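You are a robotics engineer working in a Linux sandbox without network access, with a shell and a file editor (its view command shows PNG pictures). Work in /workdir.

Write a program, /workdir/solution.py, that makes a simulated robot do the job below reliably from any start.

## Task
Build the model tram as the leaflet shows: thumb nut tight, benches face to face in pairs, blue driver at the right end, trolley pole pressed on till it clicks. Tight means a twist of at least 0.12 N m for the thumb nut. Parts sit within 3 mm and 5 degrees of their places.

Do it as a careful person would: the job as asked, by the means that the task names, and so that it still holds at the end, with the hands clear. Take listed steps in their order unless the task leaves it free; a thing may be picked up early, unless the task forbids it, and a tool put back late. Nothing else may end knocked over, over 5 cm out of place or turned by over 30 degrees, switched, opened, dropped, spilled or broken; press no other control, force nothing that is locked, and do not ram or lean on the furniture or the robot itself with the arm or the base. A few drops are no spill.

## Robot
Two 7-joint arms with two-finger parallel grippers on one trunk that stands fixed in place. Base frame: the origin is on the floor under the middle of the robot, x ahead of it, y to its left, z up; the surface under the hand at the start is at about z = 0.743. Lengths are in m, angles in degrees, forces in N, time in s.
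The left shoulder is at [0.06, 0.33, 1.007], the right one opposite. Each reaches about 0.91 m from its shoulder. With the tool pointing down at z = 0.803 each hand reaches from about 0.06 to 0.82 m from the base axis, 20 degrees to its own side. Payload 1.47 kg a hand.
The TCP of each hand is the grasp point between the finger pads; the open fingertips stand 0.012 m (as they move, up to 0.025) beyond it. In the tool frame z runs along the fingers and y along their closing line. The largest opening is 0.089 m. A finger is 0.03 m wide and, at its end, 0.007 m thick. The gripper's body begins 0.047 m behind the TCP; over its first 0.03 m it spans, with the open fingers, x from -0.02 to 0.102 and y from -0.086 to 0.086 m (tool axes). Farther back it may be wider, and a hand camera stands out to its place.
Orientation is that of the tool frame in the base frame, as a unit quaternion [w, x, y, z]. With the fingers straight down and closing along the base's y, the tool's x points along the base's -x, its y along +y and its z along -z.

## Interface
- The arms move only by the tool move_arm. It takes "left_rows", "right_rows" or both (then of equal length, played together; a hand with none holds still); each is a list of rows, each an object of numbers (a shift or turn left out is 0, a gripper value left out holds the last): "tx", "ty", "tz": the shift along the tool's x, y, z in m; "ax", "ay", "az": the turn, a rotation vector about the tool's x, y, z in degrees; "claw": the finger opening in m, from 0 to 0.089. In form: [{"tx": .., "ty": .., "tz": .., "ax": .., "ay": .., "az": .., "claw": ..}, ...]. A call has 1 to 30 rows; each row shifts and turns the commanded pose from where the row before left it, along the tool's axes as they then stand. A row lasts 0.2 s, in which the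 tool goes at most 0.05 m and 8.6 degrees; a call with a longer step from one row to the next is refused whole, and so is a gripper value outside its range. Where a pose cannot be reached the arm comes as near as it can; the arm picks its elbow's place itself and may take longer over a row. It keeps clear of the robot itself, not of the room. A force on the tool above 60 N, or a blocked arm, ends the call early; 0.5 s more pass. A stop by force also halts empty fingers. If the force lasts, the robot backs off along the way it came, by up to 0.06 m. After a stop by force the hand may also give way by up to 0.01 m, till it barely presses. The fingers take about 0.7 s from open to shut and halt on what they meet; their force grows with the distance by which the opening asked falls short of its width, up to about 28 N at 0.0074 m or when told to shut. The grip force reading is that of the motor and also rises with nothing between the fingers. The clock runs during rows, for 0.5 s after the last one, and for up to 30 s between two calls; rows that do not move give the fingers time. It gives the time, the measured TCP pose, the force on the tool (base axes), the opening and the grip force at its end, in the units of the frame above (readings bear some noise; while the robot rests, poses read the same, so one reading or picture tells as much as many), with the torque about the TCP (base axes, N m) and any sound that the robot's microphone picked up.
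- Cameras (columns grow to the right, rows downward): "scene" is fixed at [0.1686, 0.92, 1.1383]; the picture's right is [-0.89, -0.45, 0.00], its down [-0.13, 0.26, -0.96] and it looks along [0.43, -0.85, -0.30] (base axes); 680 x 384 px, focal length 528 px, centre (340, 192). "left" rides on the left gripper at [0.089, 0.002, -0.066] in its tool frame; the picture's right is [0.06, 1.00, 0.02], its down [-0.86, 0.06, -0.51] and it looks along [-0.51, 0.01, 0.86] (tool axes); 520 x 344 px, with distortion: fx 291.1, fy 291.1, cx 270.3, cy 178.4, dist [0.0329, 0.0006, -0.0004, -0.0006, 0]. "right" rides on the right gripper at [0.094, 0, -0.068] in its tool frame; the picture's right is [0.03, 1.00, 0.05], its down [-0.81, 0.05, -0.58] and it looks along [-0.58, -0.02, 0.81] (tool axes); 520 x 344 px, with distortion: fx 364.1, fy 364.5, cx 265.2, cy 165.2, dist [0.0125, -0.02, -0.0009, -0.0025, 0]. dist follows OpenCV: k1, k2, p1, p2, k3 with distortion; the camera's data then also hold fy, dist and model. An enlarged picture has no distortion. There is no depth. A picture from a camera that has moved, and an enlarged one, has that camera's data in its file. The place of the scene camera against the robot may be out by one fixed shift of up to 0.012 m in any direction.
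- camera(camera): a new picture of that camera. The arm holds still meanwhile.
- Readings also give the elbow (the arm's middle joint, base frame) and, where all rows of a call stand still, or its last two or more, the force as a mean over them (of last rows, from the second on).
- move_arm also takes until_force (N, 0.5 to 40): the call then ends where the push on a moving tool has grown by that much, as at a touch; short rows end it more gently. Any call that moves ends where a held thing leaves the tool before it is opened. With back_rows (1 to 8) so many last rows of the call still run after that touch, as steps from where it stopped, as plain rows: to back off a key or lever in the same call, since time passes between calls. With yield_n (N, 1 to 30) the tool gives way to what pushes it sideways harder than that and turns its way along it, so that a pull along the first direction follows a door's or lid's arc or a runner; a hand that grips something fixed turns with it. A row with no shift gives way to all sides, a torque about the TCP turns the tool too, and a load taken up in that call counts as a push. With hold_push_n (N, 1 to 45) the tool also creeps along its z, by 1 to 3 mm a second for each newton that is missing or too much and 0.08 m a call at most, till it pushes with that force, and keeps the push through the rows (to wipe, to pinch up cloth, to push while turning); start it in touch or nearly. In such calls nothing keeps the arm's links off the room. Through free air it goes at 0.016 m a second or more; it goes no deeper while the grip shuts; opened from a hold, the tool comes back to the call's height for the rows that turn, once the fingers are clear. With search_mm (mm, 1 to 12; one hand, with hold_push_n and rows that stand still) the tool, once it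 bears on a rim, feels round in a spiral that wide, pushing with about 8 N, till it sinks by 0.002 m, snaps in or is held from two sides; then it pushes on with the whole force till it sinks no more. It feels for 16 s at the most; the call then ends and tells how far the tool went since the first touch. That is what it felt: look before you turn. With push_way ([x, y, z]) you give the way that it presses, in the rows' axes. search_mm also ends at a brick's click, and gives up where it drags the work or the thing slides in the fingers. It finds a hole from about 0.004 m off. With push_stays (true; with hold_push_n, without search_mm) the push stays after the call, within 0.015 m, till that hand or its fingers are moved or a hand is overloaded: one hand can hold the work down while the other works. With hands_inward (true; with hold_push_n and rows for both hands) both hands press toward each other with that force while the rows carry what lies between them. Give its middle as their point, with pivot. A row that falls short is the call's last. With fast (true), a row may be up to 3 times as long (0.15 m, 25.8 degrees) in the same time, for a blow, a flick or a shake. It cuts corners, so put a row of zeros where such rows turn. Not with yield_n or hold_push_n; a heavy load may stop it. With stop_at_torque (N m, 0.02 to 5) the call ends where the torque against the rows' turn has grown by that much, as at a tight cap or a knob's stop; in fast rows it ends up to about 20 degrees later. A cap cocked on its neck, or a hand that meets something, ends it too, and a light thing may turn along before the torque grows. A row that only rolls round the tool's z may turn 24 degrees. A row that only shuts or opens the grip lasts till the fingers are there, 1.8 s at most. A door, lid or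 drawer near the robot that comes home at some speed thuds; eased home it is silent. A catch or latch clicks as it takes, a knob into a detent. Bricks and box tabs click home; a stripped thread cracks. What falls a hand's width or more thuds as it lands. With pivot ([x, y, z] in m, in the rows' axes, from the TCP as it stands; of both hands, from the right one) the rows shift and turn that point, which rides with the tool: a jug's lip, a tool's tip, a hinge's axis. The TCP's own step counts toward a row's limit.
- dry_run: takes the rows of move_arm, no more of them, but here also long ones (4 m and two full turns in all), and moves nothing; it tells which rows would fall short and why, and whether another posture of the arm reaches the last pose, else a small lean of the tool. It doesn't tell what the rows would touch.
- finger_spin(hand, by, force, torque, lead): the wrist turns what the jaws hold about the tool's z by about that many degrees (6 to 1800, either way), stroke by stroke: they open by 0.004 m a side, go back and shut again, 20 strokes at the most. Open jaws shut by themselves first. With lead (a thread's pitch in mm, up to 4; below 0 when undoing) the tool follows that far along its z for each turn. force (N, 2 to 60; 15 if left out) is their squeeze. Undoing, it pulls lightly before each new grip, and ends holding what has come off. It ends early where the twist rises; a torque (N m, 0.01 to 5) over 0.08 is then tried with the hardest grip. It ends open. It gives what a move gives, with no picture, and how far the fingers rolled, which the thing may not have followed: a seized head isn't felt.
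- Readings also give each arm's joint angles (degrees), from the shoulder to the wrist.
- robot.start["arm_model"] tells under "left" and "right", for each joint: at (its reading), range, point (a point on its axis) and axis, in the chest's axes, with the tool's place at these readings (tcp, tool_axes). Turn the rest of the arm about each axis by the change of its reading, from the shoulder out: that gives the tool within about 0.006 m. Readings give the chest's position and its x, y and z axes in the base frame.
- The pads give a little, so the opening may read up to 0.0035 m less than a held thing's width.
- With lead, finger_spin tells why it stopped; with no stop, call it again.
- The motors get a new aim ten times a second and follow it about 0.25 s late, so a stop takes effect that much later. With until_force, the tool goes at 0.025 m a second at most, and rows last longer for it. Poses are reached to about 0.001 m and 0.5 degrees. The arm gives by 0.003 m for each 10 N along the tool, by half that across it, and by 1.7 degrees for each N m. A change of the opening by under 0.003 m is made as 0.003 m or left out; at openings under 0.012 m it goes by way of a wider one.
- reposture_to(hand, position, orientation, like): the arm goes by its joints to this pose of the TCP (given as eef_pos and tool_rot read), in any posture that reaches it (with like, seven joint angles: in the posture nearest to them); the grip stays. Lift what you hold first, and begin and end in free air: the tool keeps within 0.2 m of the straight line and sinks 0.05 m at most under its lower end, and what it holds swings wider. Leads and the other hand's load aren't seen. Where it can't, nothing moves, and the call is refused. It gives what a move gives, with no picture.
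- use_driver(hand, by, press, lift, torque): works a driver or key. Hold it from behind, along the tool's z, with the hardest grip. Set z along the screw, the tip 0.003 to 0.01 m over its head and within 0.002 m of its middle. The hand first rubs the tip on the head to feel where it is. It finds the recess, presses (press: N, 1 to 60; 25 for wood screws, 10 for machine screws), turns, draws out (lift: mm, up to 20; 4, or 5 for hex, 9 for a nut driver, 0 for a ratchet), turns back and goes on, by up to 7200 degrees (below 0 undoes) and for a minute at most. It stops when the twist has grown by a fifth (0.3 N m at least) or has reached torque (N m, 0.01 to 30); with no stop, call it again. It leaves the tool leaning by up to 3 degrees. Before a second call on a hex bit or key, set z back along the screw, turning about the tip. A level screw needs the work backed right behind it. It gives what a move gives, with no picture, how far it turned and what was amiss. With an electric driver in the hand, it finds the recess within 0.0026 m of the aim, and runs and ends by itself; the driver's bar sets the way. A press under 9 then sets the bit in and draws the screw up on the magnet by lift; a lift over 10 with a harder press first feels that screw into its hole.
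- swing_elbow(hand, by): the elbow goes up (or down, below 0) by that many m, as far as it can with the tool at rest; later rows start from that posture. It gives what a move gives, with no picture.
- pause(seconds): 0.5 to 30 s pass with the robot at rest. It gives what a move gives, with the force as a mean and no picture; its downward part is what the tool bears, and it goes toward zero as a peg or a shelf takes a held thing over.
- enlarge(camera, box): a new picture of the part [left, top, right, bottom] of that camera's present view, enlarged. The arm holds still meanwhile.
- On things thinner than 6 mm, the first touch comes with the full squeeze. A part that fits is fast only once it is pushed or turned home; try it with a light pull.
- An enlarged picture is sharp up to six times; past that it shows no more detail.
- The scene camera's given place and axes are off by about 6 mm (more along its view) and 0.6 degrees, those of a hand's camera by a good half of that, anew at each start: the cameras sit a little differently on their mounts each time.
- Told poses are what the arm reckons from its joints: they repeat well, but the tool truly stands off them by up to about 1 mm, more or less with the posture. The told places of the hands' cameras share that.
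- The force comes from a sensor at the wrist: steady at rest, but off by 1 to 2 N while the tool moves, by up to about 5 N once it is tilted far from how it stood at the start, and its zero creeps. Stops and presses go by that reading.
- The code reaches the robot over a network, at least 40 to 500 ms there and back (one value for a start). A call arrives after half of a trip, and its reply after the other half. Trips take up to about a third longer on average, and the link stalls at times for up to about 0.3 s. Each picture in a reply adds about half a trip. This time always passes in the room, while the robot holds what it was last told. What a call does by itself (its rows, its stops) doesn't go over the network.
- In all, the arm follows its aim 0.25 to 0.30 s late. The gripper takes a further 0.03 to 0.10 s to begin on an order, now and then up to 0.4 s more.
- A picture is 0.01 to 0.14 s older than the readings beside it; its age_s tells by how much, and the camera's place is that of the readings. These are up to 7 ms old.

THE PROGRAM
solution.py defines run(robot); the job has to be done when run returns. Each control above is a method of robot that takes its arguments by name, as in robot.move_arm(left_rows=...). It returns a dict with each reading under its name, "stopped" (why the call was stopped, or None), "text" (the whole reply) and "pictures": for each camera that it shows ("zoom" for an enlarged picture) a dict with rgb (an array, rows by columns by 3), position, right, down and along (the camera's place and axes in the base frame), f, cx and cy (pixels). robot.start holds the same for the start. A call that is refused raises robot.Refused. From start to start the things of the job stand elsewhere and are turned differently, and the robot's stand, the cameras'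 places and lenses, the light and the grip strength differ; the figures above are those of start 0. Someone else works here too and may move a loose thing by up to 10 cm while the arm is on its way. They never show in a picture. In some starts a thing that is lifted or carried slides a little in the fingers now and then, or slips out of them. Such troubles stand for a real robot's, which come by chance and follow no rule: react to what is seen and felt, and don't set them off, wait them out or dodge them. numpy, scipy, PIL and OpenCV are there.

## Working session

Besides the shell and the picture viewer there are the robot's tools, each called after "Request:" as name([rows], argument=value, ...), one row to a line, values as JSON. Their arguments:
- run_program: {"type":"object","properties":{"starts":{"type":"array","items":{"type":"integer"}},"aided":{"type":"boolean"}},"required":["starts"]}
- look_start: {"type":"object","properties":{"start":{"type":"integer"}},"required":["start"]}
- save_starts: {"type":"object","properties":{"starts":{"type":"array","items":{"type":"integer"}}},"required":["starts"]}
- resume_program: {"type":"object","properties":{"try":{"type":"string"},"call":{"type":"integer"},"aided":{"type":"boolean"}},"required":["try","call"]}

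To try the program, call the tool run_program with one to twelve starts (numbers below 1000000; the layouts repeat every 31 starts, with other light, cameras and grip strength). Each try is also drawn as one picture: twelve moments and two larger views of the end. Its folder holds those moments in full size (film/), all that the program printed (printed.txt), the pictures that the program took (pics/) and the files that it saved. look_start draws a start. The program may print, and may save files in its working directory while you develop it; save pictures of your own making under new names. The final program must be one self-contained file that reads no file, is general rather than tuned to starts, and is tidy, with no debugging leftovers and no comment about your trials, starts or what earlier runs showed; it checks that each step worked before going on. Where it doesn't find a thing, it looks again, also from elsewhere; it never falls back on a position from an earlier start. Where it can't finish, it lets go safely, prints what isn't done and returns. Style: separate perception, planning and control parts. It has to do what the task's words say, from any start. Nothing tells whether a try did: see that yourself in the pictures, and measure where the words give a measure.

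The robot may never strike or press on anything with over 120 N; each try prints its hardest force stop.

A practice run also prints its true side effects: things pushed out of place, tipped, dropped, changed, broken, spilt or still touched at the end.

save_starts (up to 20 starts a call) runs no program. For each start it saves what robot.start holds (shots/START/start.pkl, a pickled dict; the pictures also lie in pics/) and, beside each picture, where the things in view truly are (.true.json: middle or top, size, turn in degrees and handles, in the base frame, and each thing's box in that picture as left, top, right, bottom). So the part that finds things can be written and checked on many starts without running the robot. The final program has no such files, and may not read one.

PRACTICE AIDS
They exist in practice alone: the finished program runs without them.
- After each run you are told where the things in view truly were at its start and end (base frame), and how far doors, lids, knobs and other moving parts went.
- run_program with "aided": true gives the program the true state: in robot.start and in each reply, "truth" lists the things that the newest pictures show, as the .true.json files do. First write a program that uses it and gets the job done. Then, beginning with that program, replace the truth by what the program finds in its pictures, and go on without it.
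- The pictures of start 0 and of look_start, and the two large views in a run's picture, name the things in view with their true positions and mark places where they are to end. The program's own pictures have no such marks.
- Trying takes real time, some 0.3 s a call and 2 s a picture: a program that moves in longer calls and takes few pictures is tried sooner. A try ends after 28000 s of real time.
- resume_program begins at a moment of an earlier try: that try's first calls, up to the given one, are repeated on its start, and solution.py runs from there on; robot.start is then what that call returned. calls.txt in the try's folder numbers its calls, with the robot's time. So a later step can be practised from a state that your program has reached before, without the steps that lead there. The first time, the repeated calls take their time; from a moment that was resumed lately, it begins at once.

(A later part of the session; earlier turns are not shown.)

Request:
resume_program(try="016_start7", call=210, aided=true)

```text
start 7: the program ran to its end; ended at 608 s after 94 calls; force stops 0; side effects: tram bench1 is still touched; picture: runs/020_start7/film.png
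truly, at the start (base frame, m): cobbled plinth middle [0.623, -0.021, 0.78], turned -79.0 degrees; wheelset middle [0.61, -0.36, 0.759], turned 125.0 degrees; wheelset middle [0.425, -0.472, 0.759], turned -81.0 degrees; tram truck middle [0.483, 0.136, 0.761], turned -18.0 degrees; tram floor middle [0.462, -0.069, 0.752], turned 80.0 degrees; tram bench middle [0.442, 0.234, 0.763], turned 89.0 degrees; tram bench middle [0.601, -0.266, 0.763], turned -142.0 degrees; tram bench middle [0.48, -0.342, 0.763], turned 11.0 degrees; tram bench middle [0.445, 0.514, 0.763], turned -92.0 degrees; driver figure middle [0.663, -0.269, 0.768], turned -105.0 degrees; passenger figure middle [0.539, -0.187, 0.768], turned -116.0 degrees; tram side middle [0.52, 0.32, 0.78], turned -72.0 degrees; tram side middle [0.562, 0.334, 0.78], turned 108.0 degrees; tram cab middle [0.439, -0.375, 0.776], turned -61.0 degrees; tram cab middle [0.571, -0.525, 0.776], turned -117.0 degrees; tram roof middle [0.772, 0.347, 0.764], turned 81.0 degrees
truly, at the end (base frame, m): cobbled plinth middle [0.624, -0.022, 0.78], turned -79.0 degrees; tram truck middle [0.623, -0.022, 0.785], turned -79.0 degrees; tram floor middle [0.623, -0.022, 0.796], turned -80.0 degrees; tram bench middle [0.442, 0.234, 0.763], turned 89.0 degrees; tram bench middle [0.386, -0.515, 0.961], turned -180.0 degrees; tram bench middle [0.48, -0.342, 0.763], turned 11.0 degrees; tram bench middle [0.445, 0.514, 0.763], turned -92.0 degrees; driver figure middle [0.663, -0.269, 0.768], turned -105.0 degrees; passenger figure middle [0.539, -0.187, 0.768], turned -116.0 degrees; tram side middle [0.52, 0.32, 0.78], turned -72.0 degrees; tram side middle [0.562, 0.334, 0.78], turned 108.0 degrees; tram cab middle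 [0.439, -0.375, 0.776], turned -61.0 degrees; tram cab middle [0.571, -0.525, 0.776], turned -117.0 degrees; tram roof middle [0.772, 0.347, 0.764], turned 81.0 degrees; destination box middle [0.757, -0.074, 0.757], turned -1.0 degrees; destination box middle [0.56, -0.449, 0.757], turned 131.0 degrees
Setback: the nut lies a little differently
Setback: the bench 1 does not go in
Giving up holding
Not done: bench 1, bench 2, bench 3, bench 4, driver, passenger, near side, far side, right cab, left cab, roof, right destination box, left destination box, trolley pole
```

```bash
cd /workdir && cat runs/020*/log.txt | tr -s ' ' | cut -c1-200 | grep -v "fit check_load\|settled\|fit line_up\|spun\|_fit_or" | tail -n +8 | head -90
```

```text
[242 530s] < finger_spin fingers rolled: 144.0 | strokes: 3 | stopped: the twist at the wrist rose to the torque asked for
[245 532s] fit check_seated floor q=0.88 n=392 [-0.54 -0.14 0.14 -0. 0. -0.06]
[245 532s] fit check_seated nut q=0.80 n=377 [ 0.66 0.37 0.56 0.26 0.25 -7.4 ]
[245 532s] PLAN bench 1 right bench [ 600. -266. 763.] cost 0.0 w24 lean 0 seat
[253 546s] grasp 24.0/24 [0.71 0. 0.84 0. 0.29 0. ] [-1.1 1.1 0.8]
[266 561s] HEIGHT bench 1 4.13 F [-1.4 0.6 1.5] T [-0.12 -0.2 0. ] off [-0.39 0.62 4.13]
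[266 561s] HEIGHT bench 1 4.13 F [-1.4 0.6 1.5] T [-0.12 -0.2 0. ] off [-0.39 0.62 4.13]
[273 569s] HEIGHT bench 1 3.36 F [-1. 0.7 0.8] T [-0.15 -0.17 -0.01] off [0.16 0.34 3.36]
[273 569s] HEIGHT bench 1 3.36 F [-1. 0.7 0.8] T [-0.15 -0.17 -0.01] off [0.16 0.34 3.36]
[280 577s] HEIGHT bench 1 3.75 F [-1.1 0.7 0.9] T [-0.19 -0.15 -0.01] off [0.33 0.38 3.75]
[280 577s] HEIGHT bench 1 3.75 F [-1.1 0.7 0.9] T [-0.19 -0.15 -0.01] off [0.33 0.38 3.75]
[287 586s] HEIGHT bench 1 3.92 F [-1.1 1.2 1.4] T [-0.17 -0.19 0. ] off [-0.2 -0.09 3.92]
[287 586s] HEIGHT bench 1 3.92 F [-1.1 1.2 1.4] T [-0.17 -0.19 0. ] off [-0.2 -0.09 3.92]
[294 594s] HEIGHT bench 1 2.94 F [-1.4 0.4 0.8] T [-0.14 -0.21 0. ] off [0.95 0.3 2.94]
[294 594s] HEIGHT bench 1 2.94 F [-1.4 0.4 0.8] T [-0.14 -0.21 0. ] off [0.95 0.3 2.94]
[301 602s] HEIGHT bench 1 2.95 F [-1. 0.4 1.2] T [-0.12 -0.15 0. ] off [0.94 0.24 2.95]
[301 602s] HEIGHT bench 1 2.95 F [-1. 0.4 1.2] T [-0.12 -0.15 0. ] off [0.94 0.24 2.95]
[302 603s] SETBACK the bench 1 does not go in
[304 608s] END real 285 cpu 6
```

```bash
cd /workdir && ls && wc -l src/*.py && cat src/a_geometry.py src/b_kit.py
```

```text
dev
pics
runs
shots
solution.py
src
start0
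   246 src/a_geometry.py
   241 src/b_kit.py
   251 src/c_fit.py
   322 src/d_detect.py
   144 src/e_reach.py
   298 src/f_plan.py
   190 src/g_control.py
   181 src/h_eyes.py
   121 src/i_hands.py
   133 src/j_job.py
  2127 total
"""Builds the model tram of the leaflet with two arms and their hand cameras.

Lengths are in mm and angles in degrees; poses are 4 x 4 matrices in the base frame.
The parts: geometry, the kit's shapes, perception, planning, control, and the job itself.
"""
import contextlib
import functools
import itertools
from dataclasses import dataclass

import cv2
import numpy as np
from scipy.ndimage import maximum_filter1d
from scipy.optimize import least_squares
from scipy.spatial import ConvexHull
from scipy.spatial.transform import Rotation


# ======================================================================================
# Geometry
# ======================================================================================

X, Y, Z = np.eye(3)


def shift(x=0.0, y=0.0, z=0.0):
    pose = np.eye(4)
    pose[:3, 3] = x, y, z
    return pose


def turn(rotvec):
    pose = np.eye(4)
    pose[:3, :3] = cv2.Rodrigues(np.radians(np.asarray(rotvec, float)))[0]
    return pose


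def rotvec_of(pose):
    return Rotation.from_matrix(pose[:3, :3]).as_rotvec(degrees=True)


def inv(pose):
    out = np.eye(4)
    out[:3, :3] = pose[:3, :3].T
    out[:3, 3] = -pose[:3, 3] @ pose[:3, :3]
    return out


def apply(pose, points):
    return np.asarray(points, float) @ pose[:3, :3].T + pose[:3, 3]


def apply_each(poses, points):
    return points @ np.swapaxes(poses[..., :3, :3], -1, -2) + poses[..., None, :3, 3]


def nudge(pose, step, about=None):
    """The pose shifted by step[:3] and turned by step[3:] (outer axes) about a point."""
    about = pose[:3, 3] if about is None else about
    return shift(*(about + step[:3])) @ turn(step[3:]) @ shift(*-about) @ pose


def gap(pose, origin, point=(0, 0, 0)):
    """The step that takes origin to pose, turning about a point that rides on them."""
    return np.r_[apply(pose, point) - apply(origin, point), rotvec_of(pose @ inv(origin))]


def norm(v):
    return np.linalg.norm(v, axis=-1)


def dot(a, b):
    return (a * b).sum(-1, keepdims=True)


def unit(v):
    return v / np.maximum(norm(v), 1e-12)[..., None]


def wrap(angle):
    return (angle + 180.0) % 360.0 - 180.0


def heading(v):
    return np.degrees(np.arctan2(v[1], v[0]))


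def angle_between(a, b):
    return np.degrees(np.arccos(np.clip(unit(a) @ unit(b), -1, 1)))


def swing(a, b):
    """The rotation vector that turns direction a into direction b."""
    axis = np.cross(a, b)
    if norm(axis) < 1e-9:
        axis = np.cross(a, X if abs(a[0]) < 0.9 else Y)
    return unit(axis) * angle_between(a, b)


class Solid:
    """A convex piece of a shape; without a paint it is cut out of the other pieces."""

    def __init__(self, points, paint):
        self.points, self.paint = np.asarray(points, float), paint

    def moved(self, pose):
        return Solid(apply(pose, self.points), self.paint)

    def skin(self, spacing):
        """Points spread over the surface."""
        points = []
        for corners in self.points[ConvexHull(self.points).simplices]:
            count = int(1.5 * norm(corners - np.roll(corners, 1, 0)).max() / spacing) + 1
            i, j = np.triu_indices(count + 1)
            points.append(np.c_[i, j - i, count - j] @ corners / count)
        points = np.vstack([self.points, *points])
        return points[np.unique(np.rint(points / spacing), axis=0, return_index=True)[1]]

    def faces_and_edges(self):
        hull = ConvexHull(self.points)
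        same = np.abs(hull.equations[:, None] - hull.equations[None]).max(2) < 1e-6
        kept, face = np.unique(same.argmax(1), return_inverse=True)
        edges = [(*np.delete(corners, k), face[i], face[j])
                 for i, (corners, others) in enumerate(zip(hull.simplices, hull.neighbors))
                 for k, j in enumerate(others) if face[i] < face[j]]
        return hull.equations[kept], np.array(edges)


def span(extent):
    return (-extent / 2, extent / 2) if np.isscalar(extent) else extent


def block(xs, ys, zs, paint=None, at=(0, 0)):
    """A box; each extent is a (from, to) pair or a centred size."""
    return Solid(np.array(list(itertools.product(span(xs), span(ys), span(zs)))) + (*at, 0), paint)


def lathe(profile, paint=None, at=(0, 0), sides=16):
    """A round piece about z from (diameter, z) pairs."""
    a = np.arange(sides) * 2 * np.pi / sides
    ring = np.c_[np.cos(a), np.sin(a), 0 * a] * np.pi / sides / np.sin(np.pi / sides) / 2
    return Solid(np.vstack([ring * d + (*at, z) for d, z in profile]), paint)


def rod(diameter, zs, paint=None, at=(0, 0), sides=16):
    return lathe([(diameter, z) for z in span(zs)], paint, at, sides)


class Shape:
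    """A rigid thing made of convex pieces: it can be hit by rays and knows its edges."""

    def __init__(self, solids):
        self.solids = solids = sorted(solids, key=lambda s: s.paint is None)
        self.paints = np.array([PAINT[s.paint] for s in solids if s.paint])
        planes, edges = zip(*[s.faces_and_edges() for s in solids])
        self.first = np.cumsum([0] + [len(p) for p in planes])
        offsets = np.cumsum([0] + [len(s.points) for s in solids])
        self.planes = np.vstack(planes)
        self.vertices = np.vstack([s.points for s in solids])
        self.edges = np.vstack([e + (v, v, f, f) for e, v, f in zip(edges, offsets, self.first)])
        self.hollow = self.edges[:, 2] >= self.first[len(self.paints)]
        self.smooth = (self.planes[self.edges[:, 2], :3] * self.planes[self.edges[:, 3], :3]).sum(1) > 0.85
        points = self.vertices[:offsets[len(self.paints)]]
        self.hull = points[ConvexHull(points).vertices]
        self.low, self.high = points.min(0), points.max(0)
        self.middle = (self.low + self.high) / 2
        self.radius = norm(self.hull - self.middle).max()

    def skin(self):
        return np.vstack([solid.skin(np.clip(self.radius / 10, 3, 25)) for solid in self.solids if solid.paint])

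    def cast(self, eye, rays):
        """Distance, surface normal and paint where unit rays from one eye first hit."""
        depth, normal, paint = np.full(len(rays), np.inf), np.zeros((len(rays), 3)), np.zeros(len(rays), int)
        slabs = (np.array([self.low, self.high])[:, None] - eye) / (rays + 1e-12)
        near = np.flatnonzero(np.maximum(slabs.min(0).max(1), 0) < slabs.max(0).min(1))
        if not len(near):
            return depth, normal, paint
        slope = (self.planes[:, :3] @ rays[near].T + 1e-12).astype(np.float32)
        reach = -(self.planes @ np.r_[eye, 1]).astype(np.float32)[:, None] / slope
        entry, leave = np.where(slope < 0, reach, -np.inf), np.where(slope > 0, reach, np.inf)
        ranges = list(zip(self.first, self.first[1:]))
        t_in = np.array([entry[a:b].max(0) for a, b in ranges])
        t_out = np.array([leave[a:b].min(0) for a, b in ranges])
        count = len(self.paints)
        t = t_in[:count]
        for cut in range(count, len(ranges)):
            t = np.where((t > t_in[cut] - 0.01) & (t < t_out[cut]), t_out[cut], t)
        t = np.where((t < t_out[:count] - 0.01) & (t > 0), t, np.inf)
        best = t.min(0)
        hit = np.isfinite(best)
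        plane = (reach[:, hit] == best[hit]).argmax(0)
        depth[near], paint[near] = best, self.paints[t.argmin(0)]
        normal[near[hit]] = self.planes[plane, :3] * -np.sign(slope[plane, np.flatnonzero(hit)])[:, None]
        return depth, normal, paint

    def outline(self, eye):
        """The edges that may show from an eye, as pairs of vertex numbers."""
        facing = (self.planes @ np.r_[eye, 1] > 0)[self.edges[:, 2:]]
        sharp = ~self.smooth & (facing.any(1) | self.hollow)
        return self.edges[sharp | (~self.hollow & (facing[:, 0] != facing[:, 1])), :2]

    def distance(self, points):
        """A lower bound of each point's distance from the pieces, below zero inside."""
        count = len(self.paints)
        planes = self.planes[:self.first[count]]
        height = planes[:, :3] @ points.T + planes[:, 3:]
        return np.min([height[a:b].max(0) for a, b in zip(self.first[:count], self.first[1:])], 0)


class Body:
    """A shape at a pose."""

    def __init__(self, kind, pose, shape=None):
        self.kind, self.pose, self.shape = kind, pose, shape or SHAPES[kind]
        self.examined = False

    def at(self, pose):
        return Body(self.kind, pose, self.shape)

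    def is_same(self, other):
        return self.kind == other.kind and norm(self.middle - other.middle) < 11

    @property
    def middle(self):
        return apply(self.pose, self.shape.middle)

    @property
    def hull(self):
        return apply(self.pose, self.shape.hull)

    def surroundings(self, margin):
        return (self.hull[:, None] + margin * np.vstack([np.eye(3), -np.eye(3)])).reshape(-1, 3)


def cast(bodies, eye, rays):
    """Distance, normal, paint and body number (-1 for none) of each ray's first hit."""
    depth, normal = np.full(len(rays), 1e5), np.tile(Z, (len(rays), 1))
    paint, owner = np.full(len(rays), PAINT['table']), np.full(len(rays), -1)
    for number, body in enumerate(bodies):
        rotation = body.pose[:3, :3]
        d, n, p = body.shape.cast(apply(inv(body.pose), eye), rays @ rotation)
        first = d < depth
        depth[first], normal[first], paint[first], owner[first] = d[first], n[first] @ rotation.T, p[first], number
    return depth, normal, paint, owner


# ======================================================================================
# The kit: what the things look like, where they can be held, and where they belong
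# ======================================================================================

COLOURS = {
    'table': (67, 85, 66), 'red': (115, 40, 37), 'blue': (33, 49, 90), 'brown': (70, 42, 26),
    'yellow': (125, 86, 13), 'cream': (170, 162, 140), 'brass': (90, 65, 10), 'wood': (140, 108, 72),
    'black': (36, 36, 34), 'grey': (89, 90, 90), 'steel': (105, 105, 98), 'cobble': (100, 94, 85),
    'kerb': (46, 43, 38), 'white': (150, 146, 135), 'skin': (115, 90, 62), 'finger': (30, 29, 25),
    'stripe': (75, 48, 22),
}
PAINT = {name: number for number, name in enumerate(COLOURS)}
ENDS = (-1, 1)
ALONG_X, ALONG_Y = turn((0, 90, 0)), turn((-90, 0, 0))


def plinth_solids():
    solids = [block(260, 110, (0, 11.99), 'kerb'), block(260, 110, (11.97, 12), 'cobble'),
              block(60, (-55.4, -54), (1.5, 10), 'brass'), block(26, 20, (12, 40), 'black'),
              lathe([(6, 40), (6, 62.5), (4, 64)], 'steel')]
    for y in (-15, 15):
        solids.append(block(260, 2.6, (12, 15), 'kerb', (0, y)))
        for x, way in itertools.product((-32, 32), ENDS):
            solids.append(Solid([(x + way * dx, y + dy, z) for dy in (-3, 3) for dx, z in
                                 ((5.2, 15), (5.2, 16.5), (11, 22.5), (14, 22.5), (14, 15))], 'black'))
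    return solids


def wheelset_solids():
    solids = [rod(21.8, (12.5, 17.5), 'black', sides=20), rod(21.8, (-17.5, -12.5), 'black', sides=20),
              rod(12, 25, 'grey'), rod(4, 52, 'steel')]
    return [solid.moved(ALONG_Y) for solid in solids]


def truck_solids():
    solids = [block(108, 50, (16, 20), 'black'), rod(6.8, (16, 20))]
    for end in ENDS:
        solids += [block(108, 5.3, (0, 16), 'black', (0, end * 22.35)), rod(6, (20, 24.5), 'black', (end * 39, 0)),
                   lathe([(6, 24.5), (4, 26)], 'steel', (end * 39, 0))]
    return solids


def floor_solids():
    solids = [block(220, 58, (0, 3), 'red'), block(220, 58, (3, 8), 'wood'), rod(6.6, (0, 8))]
    for end in ENDS:
        solids += [block(16.6, 24.6, (3, 8), at=(end * 24, 0)), block(16.6, 24.6, (3, 8), at=(end * 54, 0)),
                   rod(12.6, (3, 8), at=(end * 74, 0)), block(22.6, 48.6, (3, 8), at=(end * 95, 0)),
                   block(132.6, 10.6, (3, 8), at=(0, end * 21)), rod(6.6, (0, 8), at=(end * 39, 0))]
    return solids


def nut_solids():
    return [rod(12, (0, 4), 'brass'), rod(20.76, (4, 13), 'brass', sides=12).moved(turn(Z * 15)), rod(6.6, (0, 13))]


def bench_solids():
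    return [block(16, 24, (0, 13.2), 'brown'), block((-8, -4), 24, (13.2, 28.7), 'brown'),
            block((-4, 7.5), 23, (13.2, 14.6), 'red')]


def figure_solids(paint):
    return [lathe([(12, 0), (12, 22.3), (5.4, 27.3)], paint), lathe([(11.9, 35.6), (9.2, 39)], paint),
            lathe([(5.2, 27.3), (9, 29.9), (10.4, 32.5), (9, 35.6)], 'skin')]


def side_solids():
    wall = (-3, 1)
    return [block(132, 10, (0, 4.8), 'yellow'), block(132, wall, (4.8, 26.5), 'yellow'),
            block(132, wall, (48, 56), 'cream'), block(132, (-3.4, -2), (22.5, 26.3), 'stripe'),
            *[block(4.8, wall, (26.5, 48), 'cream', (post * 21.2, 0)) for post in range(-3, 4)]]


def cab_solids():
    front = (7, 11)
    solids = [block(22, 48, (0, 4), 'yellow'), block(front, 48, (0, 26.5), 'yellow'),
              block(front, 48, (48, 56), 'cream'), block((11, 11.4), 48, (22, 25.5), 'stripe'),
              rod(9, (11, 12.5), 'brass').moved(shift(z=15) @ ALONG_X)]
    for end in ENDS:
        wall = (0, end * 22)
        solids += [block(22, 4, (0, 26.5), 'yellow', wall), block(22, 4, (48, 56), 'cream', wall),
                   block(front, 4, (26.5, 48), 'cream', wall), block((-11, -7), 4, (26.5, 48), 'cream', wall),
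                   block(front, 4, (26.5, 48), 'cream', (0, end * 8))]
    return solids


def roof_solids():
    return [block(200, 39, (0, 4), 'grey'), block(224, 56, (4, 13.3), 'grey'), block(136, 29, (13.3, 21), 'cream'),
            block(139.3, 32.3, (21, 23), 'grey'), lathe([(6, 23), (6, 29.5), (4, 31)], 'brass'),
            *[block(12.6, 26.6, (8.3, 13.3), at=(end * 94, 0)) for end in ENDS]]


def box_solids():
    return [block(12, 26, (0, 16), 'red'), block(12.2, 20, (5.5, 14.5), 'white')]


POLE_ROD = shift(z=13) @ turn((0, -61, 0))


def pole_solids():
    return [rod(24, (0, 13), 'black', sides=20), rod(2.3, (0, 70.4), 'brass', sides=12).moved(POLE_ROD),
            rod(5.9, 2.2, 'brass', sides=12).moved(POLE_ROD @ shift(z=70.4) @ ALONG_Y)]


RACK_SLOTS = [shift(0, end * 22, 4) for end in ENDS]


def rack_solids():
    return [block(150, 76, (0, 9), 'wood'), *[block(132.6, 10.6, (0, 5)).moved(slot) for slot in RACK_SLOTS]]


def leaflet_shape(ys):
    """The sloping leaflet as a flight of steps; its lower edge runs along y."""
    return Shape([block((x, 180), ys, (0, 1.7 * (x + 10)), 'white') for x in range(0, 150, 10)])


def finger_solids():
    """One finger and its links; the origin is at the tip of its pad, z runs toward the tip."""
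    links = np.vstack([block(28, (2, 16), (-40, -34)).points, block(28, (-8, 54), (-75, -62)).points])
    return [block(29, (0, 2), (-36, -0.5), 'finger'), block(31, (2, 7.1), (-37, 0), 'finger'),
            block(16, (7.1, 14), (-45, -8.2), 'finger'), Solid(links, 'finger')]


SHAPES = {kind: Shape(solids) for kind, solids in {
    'plinth': plinth_solids(), 'wheelset': wheelset_solids(), 'truck': truck_solids(), 'floor': floor_solids(),
    'nut': nut_solids(), 'bench': bench_solids(), 'driver': figure_solids('blue'),
    'passenger': figure_solids('red'), 'side': side_solids(), 'cab': cab_solids(), 'roof': roof_solids(),
    'box': box_solids(), 'pole': pole_solids(), 'rack': rack_solids(),
    'tray': [block(81, 54, (0, 6), 'wood')], 'peg': [block(40, 44, (0, 7.6), 'wood'), rod(5.6, (7.6, 14.5), 'wood')],
    'finger': finger_solids(),
}.items()}

COUNTS = {'plinth': 1, 'floor': 1, 'roof': 1, 'side': 2, 'rack': 1, 'truck': 1, 'tray': 1, 'cab': 2,
          'peg': 1, 'wheelset': 2, 'pole': 1, 'bench': 4, 'box': 2, 'nut': 1, 'driver': 1, 'passenger': 1}
FIXTURES = ('leaflet', 'rack', 'tray', 'peg', 'stray')
ROUND = ('nut', 'driver', 'passenger')
ONE_WAY = ('bench', 'side', 'cab', 'pole')
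LYING_UPS = {
    'truck': [-Z, Y], 'floor': [-Z, Y], 'roof': [-Z, Y], 'nut': [X, -Z], 'driver': [X, -Z], 'passenger': [X, -Z],
    'bench': [X, -X, Y, -Y, unit(np.array([-15.5, 0, -12]))], 'cab': [X, -X, Y, -Y, -Z], 'box': [X, Y, -Z],
    'side': [unit(Y + 0.04 * Z), unit(-Y + 0.07 * Z)],
}


def ups(kind, toppled=True):
    """The directions of a thing that may point up while it rests; the usual ones come first."""
    usual = [unit(np.array([0.17, end, 0.02])) for end in ENDS] if kind == 'pole' else [Z]
    return usual + (LYING_UPS.get(kind, []) if toppled else [])


def resting(kind, up, yaw, spot):
    """The pose of a thing that rests with its middle over a spot."""
    shape, pose = SHAPES[kind], turn(Z * yaw) @ turn(swing(up, Z))
    return shift(*(spot - np.r_[apply(pose, shape.middle)[:2], apply(pose, shape.hull)[:, 2].min()])) @ pose


def likenesses(kind):
    """The turns that leave a part as it is."""
    if kind in ROUND:
        return [turn(Z * angle) for angle in range(0, 360, 30)]
    if kind == 'wheelset':
        return [turn(Z * end) @ turn(Y * roll) for end in (0, 180) for roll in range(0, 360, 15)]
    return [np.eye(4)] if kind in ONE_WAY else [np.eye(4), turn(Z * 180)]


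def sits_at(body, place):
    """Whether a part is well within the allowed distance and angle of a place."""
    miss = gap(inv(place) @ body.pose, np.eye(4), body.shape.middle)
    counted = (1, 1, 0) if body.kind in ROUND else (1, 0, 1) if body.kind == 'wheelset' else (1, 1, 1)
    return norm(miss[:3]) < 2.5 and norm(miss[3:] * counted) < 4


# Where a face tells a thing's front from its back: the marked strip and a plain one, as (xs, y, zs).
MARKS = {
    'plinth': ((np.linspace(-26, 26, 27), -55, (4, 6, 8)), (np.r_[-100:-40:4, 40:100:4], -55, (4, 6, 8))),
    'side': ((np.linspace(-55, 55, 40), -3, (23.7, 24.7)), (np.linspace(-55, 55, 40), -3, (15, 18))),
}
ABOUT_FACE = {'plinth': turn(Z * 180), 'side': shift(y=-2) @ turn(Z * 180)}

# Where fingers can take a part: the point between the pads, their closing line, and the width there.
AROUND = [apply(turn(Z * angle), Y) for angle in range(0, 180, 30)]
PINCHES = {
    'plinth': [((0, 0, 33), Y, 20), ((0, 0, 33), X, 26)],
    'wheelset': [((0, 0, 0), Y, 52), ((0, 15, 0), X, 21.8), ((0, -15, 0), X, 21.8)],
    'truck': [((0, 0, 13), Y, 50)],
    'floor': [((x, 0, 4.5), Y, 58) for x in (0, -45, 45)],
    'nut': [((0, 0, 8.5), axis, 20.3) for axis in AROUND],
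    'bench': [((-3, 0, 13), Y, 24), ((0, 0, 9), X, 16)],
    'driver': [((0, 0, 17), axis, 12) for axis in AROUND],
    'passenger': [((0, 0, 17), axis, 12) for axis in AROUND],
    'side': [((0, -1, 47), Y, 4), *[((x, -1, 28), Z, 56) for x in (0, -42, 42)]],
    'cab': [((0, 0, 21), Y, 48), ((0, 0, 48), Y, 48), *[((0, y, z), X, 22) for y in (-19, 19) for z in (21, 48)]],
    'roof': [*[((x, 0, 9), Y, 56) for x in (0, -40, 40, -80, 80)], *[((0, 0, 28.3), axis, 6) for axis in AROUND]],
    'box': [((0, 0, 10), Y, 26), ((0, 0, 10), X, 12)],
    'pole': [(apply(POLE_ROD, Z * along), POLE_ROD[:3, 0], 2.3) for along in (28, 40, 47)],
}

# The grip from above with which a part is built in: where the fingertips end, and the width along y.
SEATING_GRIPS = {
    'wheelset': ((0, 0, -7), 52), 'truck': ((0, 0, 6), 50), 'floor': ((0, 0, 1.3), 58), 'nut': ((0, 0, 3), 20.3),
    'bench': ((0, 0, 7.5), 24), 'driver': ((7.5, 0, 12), 12), 'passenger': ((7.5, 0, 12), 12),
    'side': ((0, -1, 35), 4), 'cab': ((0, 0, 22), 48), 'roof': ((0, 0, 2.5), 56), 'box': ((0, 0, 7.5), 26),
    'pole': ((5, 0, 3), 24),
}


@dataclass(eq=False)
class Seat:
    """Where a part belongs: its pose on an earlier part, and how far it slides down into it."""
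    name: str
    kind: str
    base: str
    pose: np.ndarray
    depth: float


def facing(x, y, z, way):
    return shift(x, y, z) @ turn(Z * (0 if way > 0 else 180))


# The leaflet's steps in their order; x runs to the right for one who reads the plinth's nameplate.
SEATS = [
    Seat('left wheelset', 'wheelset', 'plinth', shift(-32, 0, 26), 9),
    Seat('right wheelset', 'wheelset', 'plinth', shift(32, 0, 26), 9),
    Seat('truck', 'truck', 'plinth', shift(z=24), 24),
    Seat('floor', 'floor', 'truck', shift(z=20), 20),
    Seat('thumb nut', 'nut', 'floor', shift(z=8), 12),
    *[Seat(f'bench {number}', 'bench', 'floor', facing(x, 0, 3, way), 5)
      for number, (x, way) in enumerate(((-54, 1), (-24, -1), (24, 1), (54, -1)), 1)],
    Seat('driver', 'driver', 'floor', facing(74, 0, 3, 1), 5),
    Seat('passenger', 'passenger', 'floor', facing(-74, 0, 3, -1), 5),
    Seat('near side', 'side', 'floor', facing(0, -21, 3, 1), 5),
    Seat('far side', 'side', 'floor', facing(0, 21, 3, -1), 5),
    Seat('right cab', 'cab', 'floor', facing(95, 0, 3, 1), 5),
    Seat('left cab', 'cab', 'floor', facing(-95, 0, 3, -1), 5),
    Seat('roof', 'roof', 'floor', shift(z=55), 4),
    Seat('right destination box', 'box', 'roof', shift(94, 0, 8.3), 5),
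    Seat('left destination box', 'box', 'roof', shift(-94, 0, 8.3), 5),
    Seat('trolley pole', 'pole', 'roof', shift(z=23), 8),
]
```

```bash
cd /workdir && cat src/g_control.py src/i_hands.py
```

```text
# ======================================================================================
# Control: one arm with its gripper and camera
# ======================================================================================

class Setback(Exception):
    """A step did not work out; it may be tried again."""


class Changed(Setback):
    """A plan no longer fits what is seen."""


class Lost(Setback):
    """A part is no longer at the point where it was."""

    def __init__(self, reason, kind, point):
        super().__init__(reason)
        self.kind, self.point = kind, point


def camera_pose(picture):
    left, _, right = np.linalg.svd(np.array([picture['right'], picture['down'], picture['along']]).T)
    pose = shift(*1000 * np.asarray(picture['position']))
    pose[:3, :3] = left @ right
    return pose


def rows_through(start, poses, stride=49.0, twist=8.5):
    """The rows of move_arm that lead from a pose through others, in steps of limited size."""
    rows = []
    for pose in poses:
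        way = inv(start) @ pose
        rotation = rotvec_of(way)
        count = max(1, int(np.ceil(norm(way[:3, 3]) / stride - 1e-6)), int(np.ceil(norm(rotation) / twist)))
        for done in range(count):
            step = np.r_[apply(turn(-rotation * done / count), way[:3, 3]) / 1000, rotation] / count
            rows.append(dict(zip(('tx', 'ty', 'tz', 'ax', 'ay', 'az'), step.tolist())))
        start = pose
    return rows


class Arm:
    """Moves one hand, keeping track of the pose it was told (aim) and the one it reads (pose)."""

    def __init__(self, robot, side):
        self.robot, self.side = robot, side
        self._read(robot.start)
        self.aim, self.offset = self.pose, np.zeros(6)
        self.lens = robot.start['pictures'].get(side) or robot.camera(camera=side)['pictures'][side]
        self.told_mount = inv(self.pose) @ camera_pose(self.lens)
        self.correction, self.green = np.eye(4), None
        self.load, self.width, self.parked = None, 0.0, False

    def _read(self, reply):
        side = self.side
        self.pose = shift(*1000 * np.asarray(reply[f'{side}_eef_pos']))
        self.pose[:3, :3] = Rotation.from_quat(np.roll(reply[f'{side}_tool_rot'], -1)).as_matrix()
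        self.force = np.asarray(reply[f'{side}_ft_force'], float)
        self.torque = np.asarray(reply[f'{side}_ft_torque'], float)
        self.opening = 1000 * reply[f'{side}_opening']
        self.roll = SIDES[side] * reply[f'{side}_joint angles'][6]
        self.elbow = 1000 * np.asarray(reply[f'{side}_elbow'])
        self.stopped, self.text = reply['stopped'], reply['text']

    @property
    def mount(self):
        return self.told_mount @ self.correction

    @property
    def carried(self):
        return self.load.at(self.pose @ self.load.pose)

    def play(self, rows, **options):
        """Runs rows, and tells whether all of them ran."""
        for first in range(0, len(rows), 30):
            self._read(self.robot.move_arm(**{f'{self.side}_rows': rows[first:first + 30]}, **options))
            if self.stopped:
                self.aim = self.pose
                return False
        return True

    def follow(self, poses, stride=49.0):
        """Goes through poses in free air."""
        rows = rows_through(self.aim, poses, stride) + [{}]
        self.aim, self.parked = poses[-1], False
        if not self.play(rows):
            raise Setback(f'the {self.side} arm was stopped: {self.stopped}')
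        miss = gap(self.pose, self.aim)
        if norm(miss[:3]) > 8 or norm(miss[3:]) > 3:
            self.aim = self.pose
            raise Setback(f'the {self.side} arm fell short')

    def can_follow(self, poses):
        some = [poses[k] for k in np.unique(np.linspace(0, len(poses) - 1, 28).round().astype(int))]
        reply = self.robot.dry_run(**{f'{self.side}_rows': rows_through(self.aim, some, 2000, 180)})
        return 'every row is in reach' in reply['text']

    def settle(self, goal, tries=3):
        """Goes to a near goal, and learns from a few tries how far the arm stands off its aim there."""
        offsets = [gap(self.aim, self.pose)]
        for _ in range(tries):
            aim = nudge(goal, np.mean(offsets, 0))
            self.follow([shift(z=3) @ aim, aim, aim], 10)
            offsets.append(gap(self.aim, self.pose))
        self.offset = np.mean(offsets, 0)

    def feel(self, goal, stride, force=4.0):
        """Goes straight toward a near goal, and tells whether it touched something on the way."""
        aim = nudge(goal, self.offset)
        rows, self.aim = rows_through(self.aim, [aim], stride), aim
        return not self.play(rows, until_force=force)

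    def raise_elbow(self):
        """Swings the elbow back up where it has drifted to a side."""
        way, elbow = unit(Posture(self.pose, self.side).wrist - shoulder(self.side)), self.elbow - shoulder(self.side)
        hinge = unit(np.cross(Z, way))
        if abs(heading((elbow @ np.cross(way, hinge), elbow @ hinge))) > 25:
            self._read(self.robot.swing_elbow(hand=self.side, by=0.3))
            self.aim = self.pose

    def spin(self, angle, **options):
        self._read(self.robot.finger_spin(hand=self.side, by=angle, **options))
        self.aim = self.pose

    def set_opening(self, opening):
        self.play([{'claw': float(np.clip(opening, 0, WIDEST)) / 1000}])

    def holds(self):
        """Whether the fingers stand at the width of what they should hold."""
        return max(0.5, self.width - 3.5) < self.opening < self.width + 2

    def picture(self, points=None):
        """A view through the hand's camera: all that it sees, or enlarged around points."""
        lens = self.lens
        size = np.array(lens['rgb'].shape[1::-1])
        low, high = np.zeros(2), size
        if points is not None:
            local = apply(inv(self.pose @ self.mount), points)
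            flat = np.clip(local[:, :2] / np.maximum(local[:, 2:], 1), -1.2, 1.2)
            pixels = flat * (1 + lens['dist'][0] * dot(flat, flat)) * lens['f'] + (lens['cx'], lens['cy'])
            low, high = np.clip(pixels.min(0) - 2, 0, size), np.clip(pixels.max(0) + 2, 0, size)
        half = size / 2 * np.clip(((high - low) / size).max(), 0.17, 1)
        middle = np.clip((low + high) / 2, half, size - half)
        box = np.rint(np.r_[middle - half, middle + half]).astype(int).tolist()
        picture = self.robot.enlarge(camera=self.side, box=box)['pictures']['zoom']
        view = View(picture, camera_pose(picture) @ self.correction, fingers_at(self.pose, self.opening), self.green)
        self.green = view.green
        return view


class Rig:
    """Both arms over the table: while one works, the other waits at its own side."""

    def __init__(self, robot, world):
        self.world, self.arms = world, {side: Arm(robot, side) for side in SIDES}

    def use(self, side):
        for arm in self.arms.values():
            if arm.side != side:
                self.park(arm)
        return self.arms[side]

    def nearest(self, point):
        return self.use('left' if point[1] > 0 else 'right')

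    def park(self, arm):
        if arm.parked:
            return
        table, outward = self.world.table, SIDES[arm.side]
        spots = [np.r_[apply(turn(Z * outward * angle), X * 370)[:2] + shoulder(arm.side)[:2], table.level + 230]
                 for angle in range(35, -20, -5)]
        self.reach_any(arm, (shift(*spot) @ DOWN for spot in spots if table.wall_gap(spot) > 130))
        arm.raise_elbow()
        arm.parked = True

    def reach_any(self, arm, goals, obstacles=()):
        """Goes over the things on the table to the first of some poses to which there is a way."""
        terrain = Terrain(self.world.table, [*self.world.bodies(), *obstacles])
        if not arm.load and terrain.headroom(arm.pose, arm.opening, arm.side, (8, 22)) > 8:
            arm.raise_elbow()
        for goal in itertools.islice(goals, 8):
            poses = terrain.route(arm, arm.aim, goal, arm.opening, arm.load)
            if poses and arm.can_follow(poses):
                return arm.follow(poses)
        raise Setback(f'the {arm.side} arm has no way to its goal')

    def reach(self, arm, goal, obstacles=()):
        self.reach_any(arm, [goal], obstacles)


# ======================================================================================
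# Control: taking, handing over, setting down and building in
# ======================================================================================

class Hands:
    """Carries out plans, checking each step by touch and by sight."""

    def __init__(self, rig, eyes, world):
        self.rig, self.eyes, self.world = rig, eyes, world

    def take(self, plan):
        arm, body = self.rig.use(plan.side), plan.body
        arm.set_opening(plan.width + SPREAD)
        expected = body.pose @ plan.grip
        self.rig.reach(arm, expected @ BACKED_OFF)
        self.eyes.locate(arm, body)
        if norm(gap(body.pose @ plan.grip, expected)) > 7:
            raise Changed(f'the {body.kind} lies a little differently')
        self._grasp(arm, body, plan)
        self.world.loose.remove(body)
        arm.follow([shift(z=14) @ arm.aim], 5)
        return arm

    def _grasp(self, arm, body, plan):
        tool = body.pose @ plan.grip
        arm.settle(tool @ BACKED_OFF, 1)
        touched = arm.feel(tool @ shift(z=-5), 5) or arm.feel(tool, 1.5)
        if touched and norm(gap(arm.pose, tool)[:3]) > 3:
            self._back_off(arm)
            raise Setback(f'the fingers met something on their way to the {body.kind}')
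        if touched:
            arm.follow([shift(z=1.5) @ arm.aim])
        arm.width = plan.width
        arm.set_opening(0)
        if not arm.holds():
            self._let_go(arm)
            raise Setback(f'the fingers did not close on the {body.kind}')
        nominal = inv(plan.grip)
        arm.load = body.at(nudge(nominal, gap(inv(arm.pose) @ tool, np.eye(4)) * (1, 0, 1, 0, 1, 0), np.zeros(3)))

    def _back_off(self, arm):
        arm.follow([arm.aim @ BACKED_OFF], 12)

    def _let_go(self, arm):
        arm.load = None
        arm.set_opening(arm.width + 10)
        self._back_off(arm)

    def hand_over(self, giver, plan):
        """Lets the other hand take the held part, and returns that arm."""
        onward, taker = plan.onward, self.rig.arms[plan.onward.side]
        self.eyes.check_load(giver, [giver.picture(giver.carried.surroundings(10))])
        self.rig.reach(giver, plan.goal @ inv(giver.load.pose))
        taker.set_opening(onward.width + SPREAD)
        hand = Body('hand', giver.pose, hand_at(round(giver.opening)).shape)
        self.rig.reach(taker, giver.carried.pose @ onward.grip @ BACKED_OFF, [hand, giver.carried])
        views = [arm.picture(giver.carried.surroundings(10)) for arm in (giver, taker)]
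        views[1].fingers += views[0].fingers
        self.eyes.check_load(giver, views)
        self._grasp(taker, giver.carried, onward)
        self._let_go(giver)
        giver.follow([shift(0, 70 * SIDES[giver.side], 30) @ giver.aim])
        return self.rig.use(taker.side)

    def set_down(self, arm, goal):
        """Stands the held part on the table."""
        self.rig.reach(arm, shift(z=14) @ goal @ inv(arm.load.pose))
        self.eyes.check_load(arm, [arm.picture(arm.carried.surroundings(10))])
        tool = goal @ inv(arm.load.pose)
        arm.settle(shift(z=10) @ tool, 1)
        arm.feel(shift(z=-4) @ tool, 1.2, 3)
        body = arm.load.at(shift(*(arm.carried.pose - goal)[:2, 3]) @ goal)
        body.examined = True
        self.world.note(body)
        self._let_go(arm)

    def build_in(self, arm, seat, goal):
        """Brings the held part over its seat, lowers it in and lets go."""
        arm.load.pose = arm.load.pose @ inv(goal) @ self.world.place_of(seat)
        self.rig.reach_any(arm, lookouts(self.world, arm, seat))
        self.eyes.line_up(arm, seat, True)
        entry = self._tool_over(arm, seat, seat.depth + 4)
        arm.settle(shift(z=arm.pose[2, 3] - entry[2, 3]) @ entry, 1)
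        if arm.feel(entry, 4):
            raise Setback(f'the {seat.name} met something above its place')
        self._insert(arm, seat)
        self.world.model[seat.name] = Body(seat.kind, self.world.place_of(seat))
        self._let_go(arm)
        self.eyes.check_seated(arm, seat)

    def _tool_over(self, arm, seat, height):
        return shift(z=height) @ self.world.place_of(seat) @ inv(arm.load.pose)

    def _height(self, arm, seat):
        return arm.carried.pose[2, 3] - self.world.place_of(seat)[2, 3]

    def _insert(self, arm, seat):
        for attempt in range(6):
            self.eyes.line_up(arm, seat, False)
            arm.settle(self._tool_over(arm, seat, seat.depth + 3))
            arm.feel(self._tool_over(arm, seat, -4), 1.5)
            self._height(arm, seat)
            if seat.kind == 'nut':
                return self._tighten(arm, seat)
            if seat.kind == 'pole':
                return self._press_on(arm, seat)
            if self._height(arm, seat) < 2:
                return
            arm.follow([shift(z=3) @ arm.aim])
        raise Setback(f'the {seat.name} does not go in')

    def _tighten(self, arm, seat):
        for _ in range(4):
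            arm.spin(1800, lead=1, torque=0.2)
            if 'twist' in arm.text:
                return

    def _press_on(self, arm, seat):
        arm.feel(shift(z=-25) @ arm.pose, 1, 40)
```

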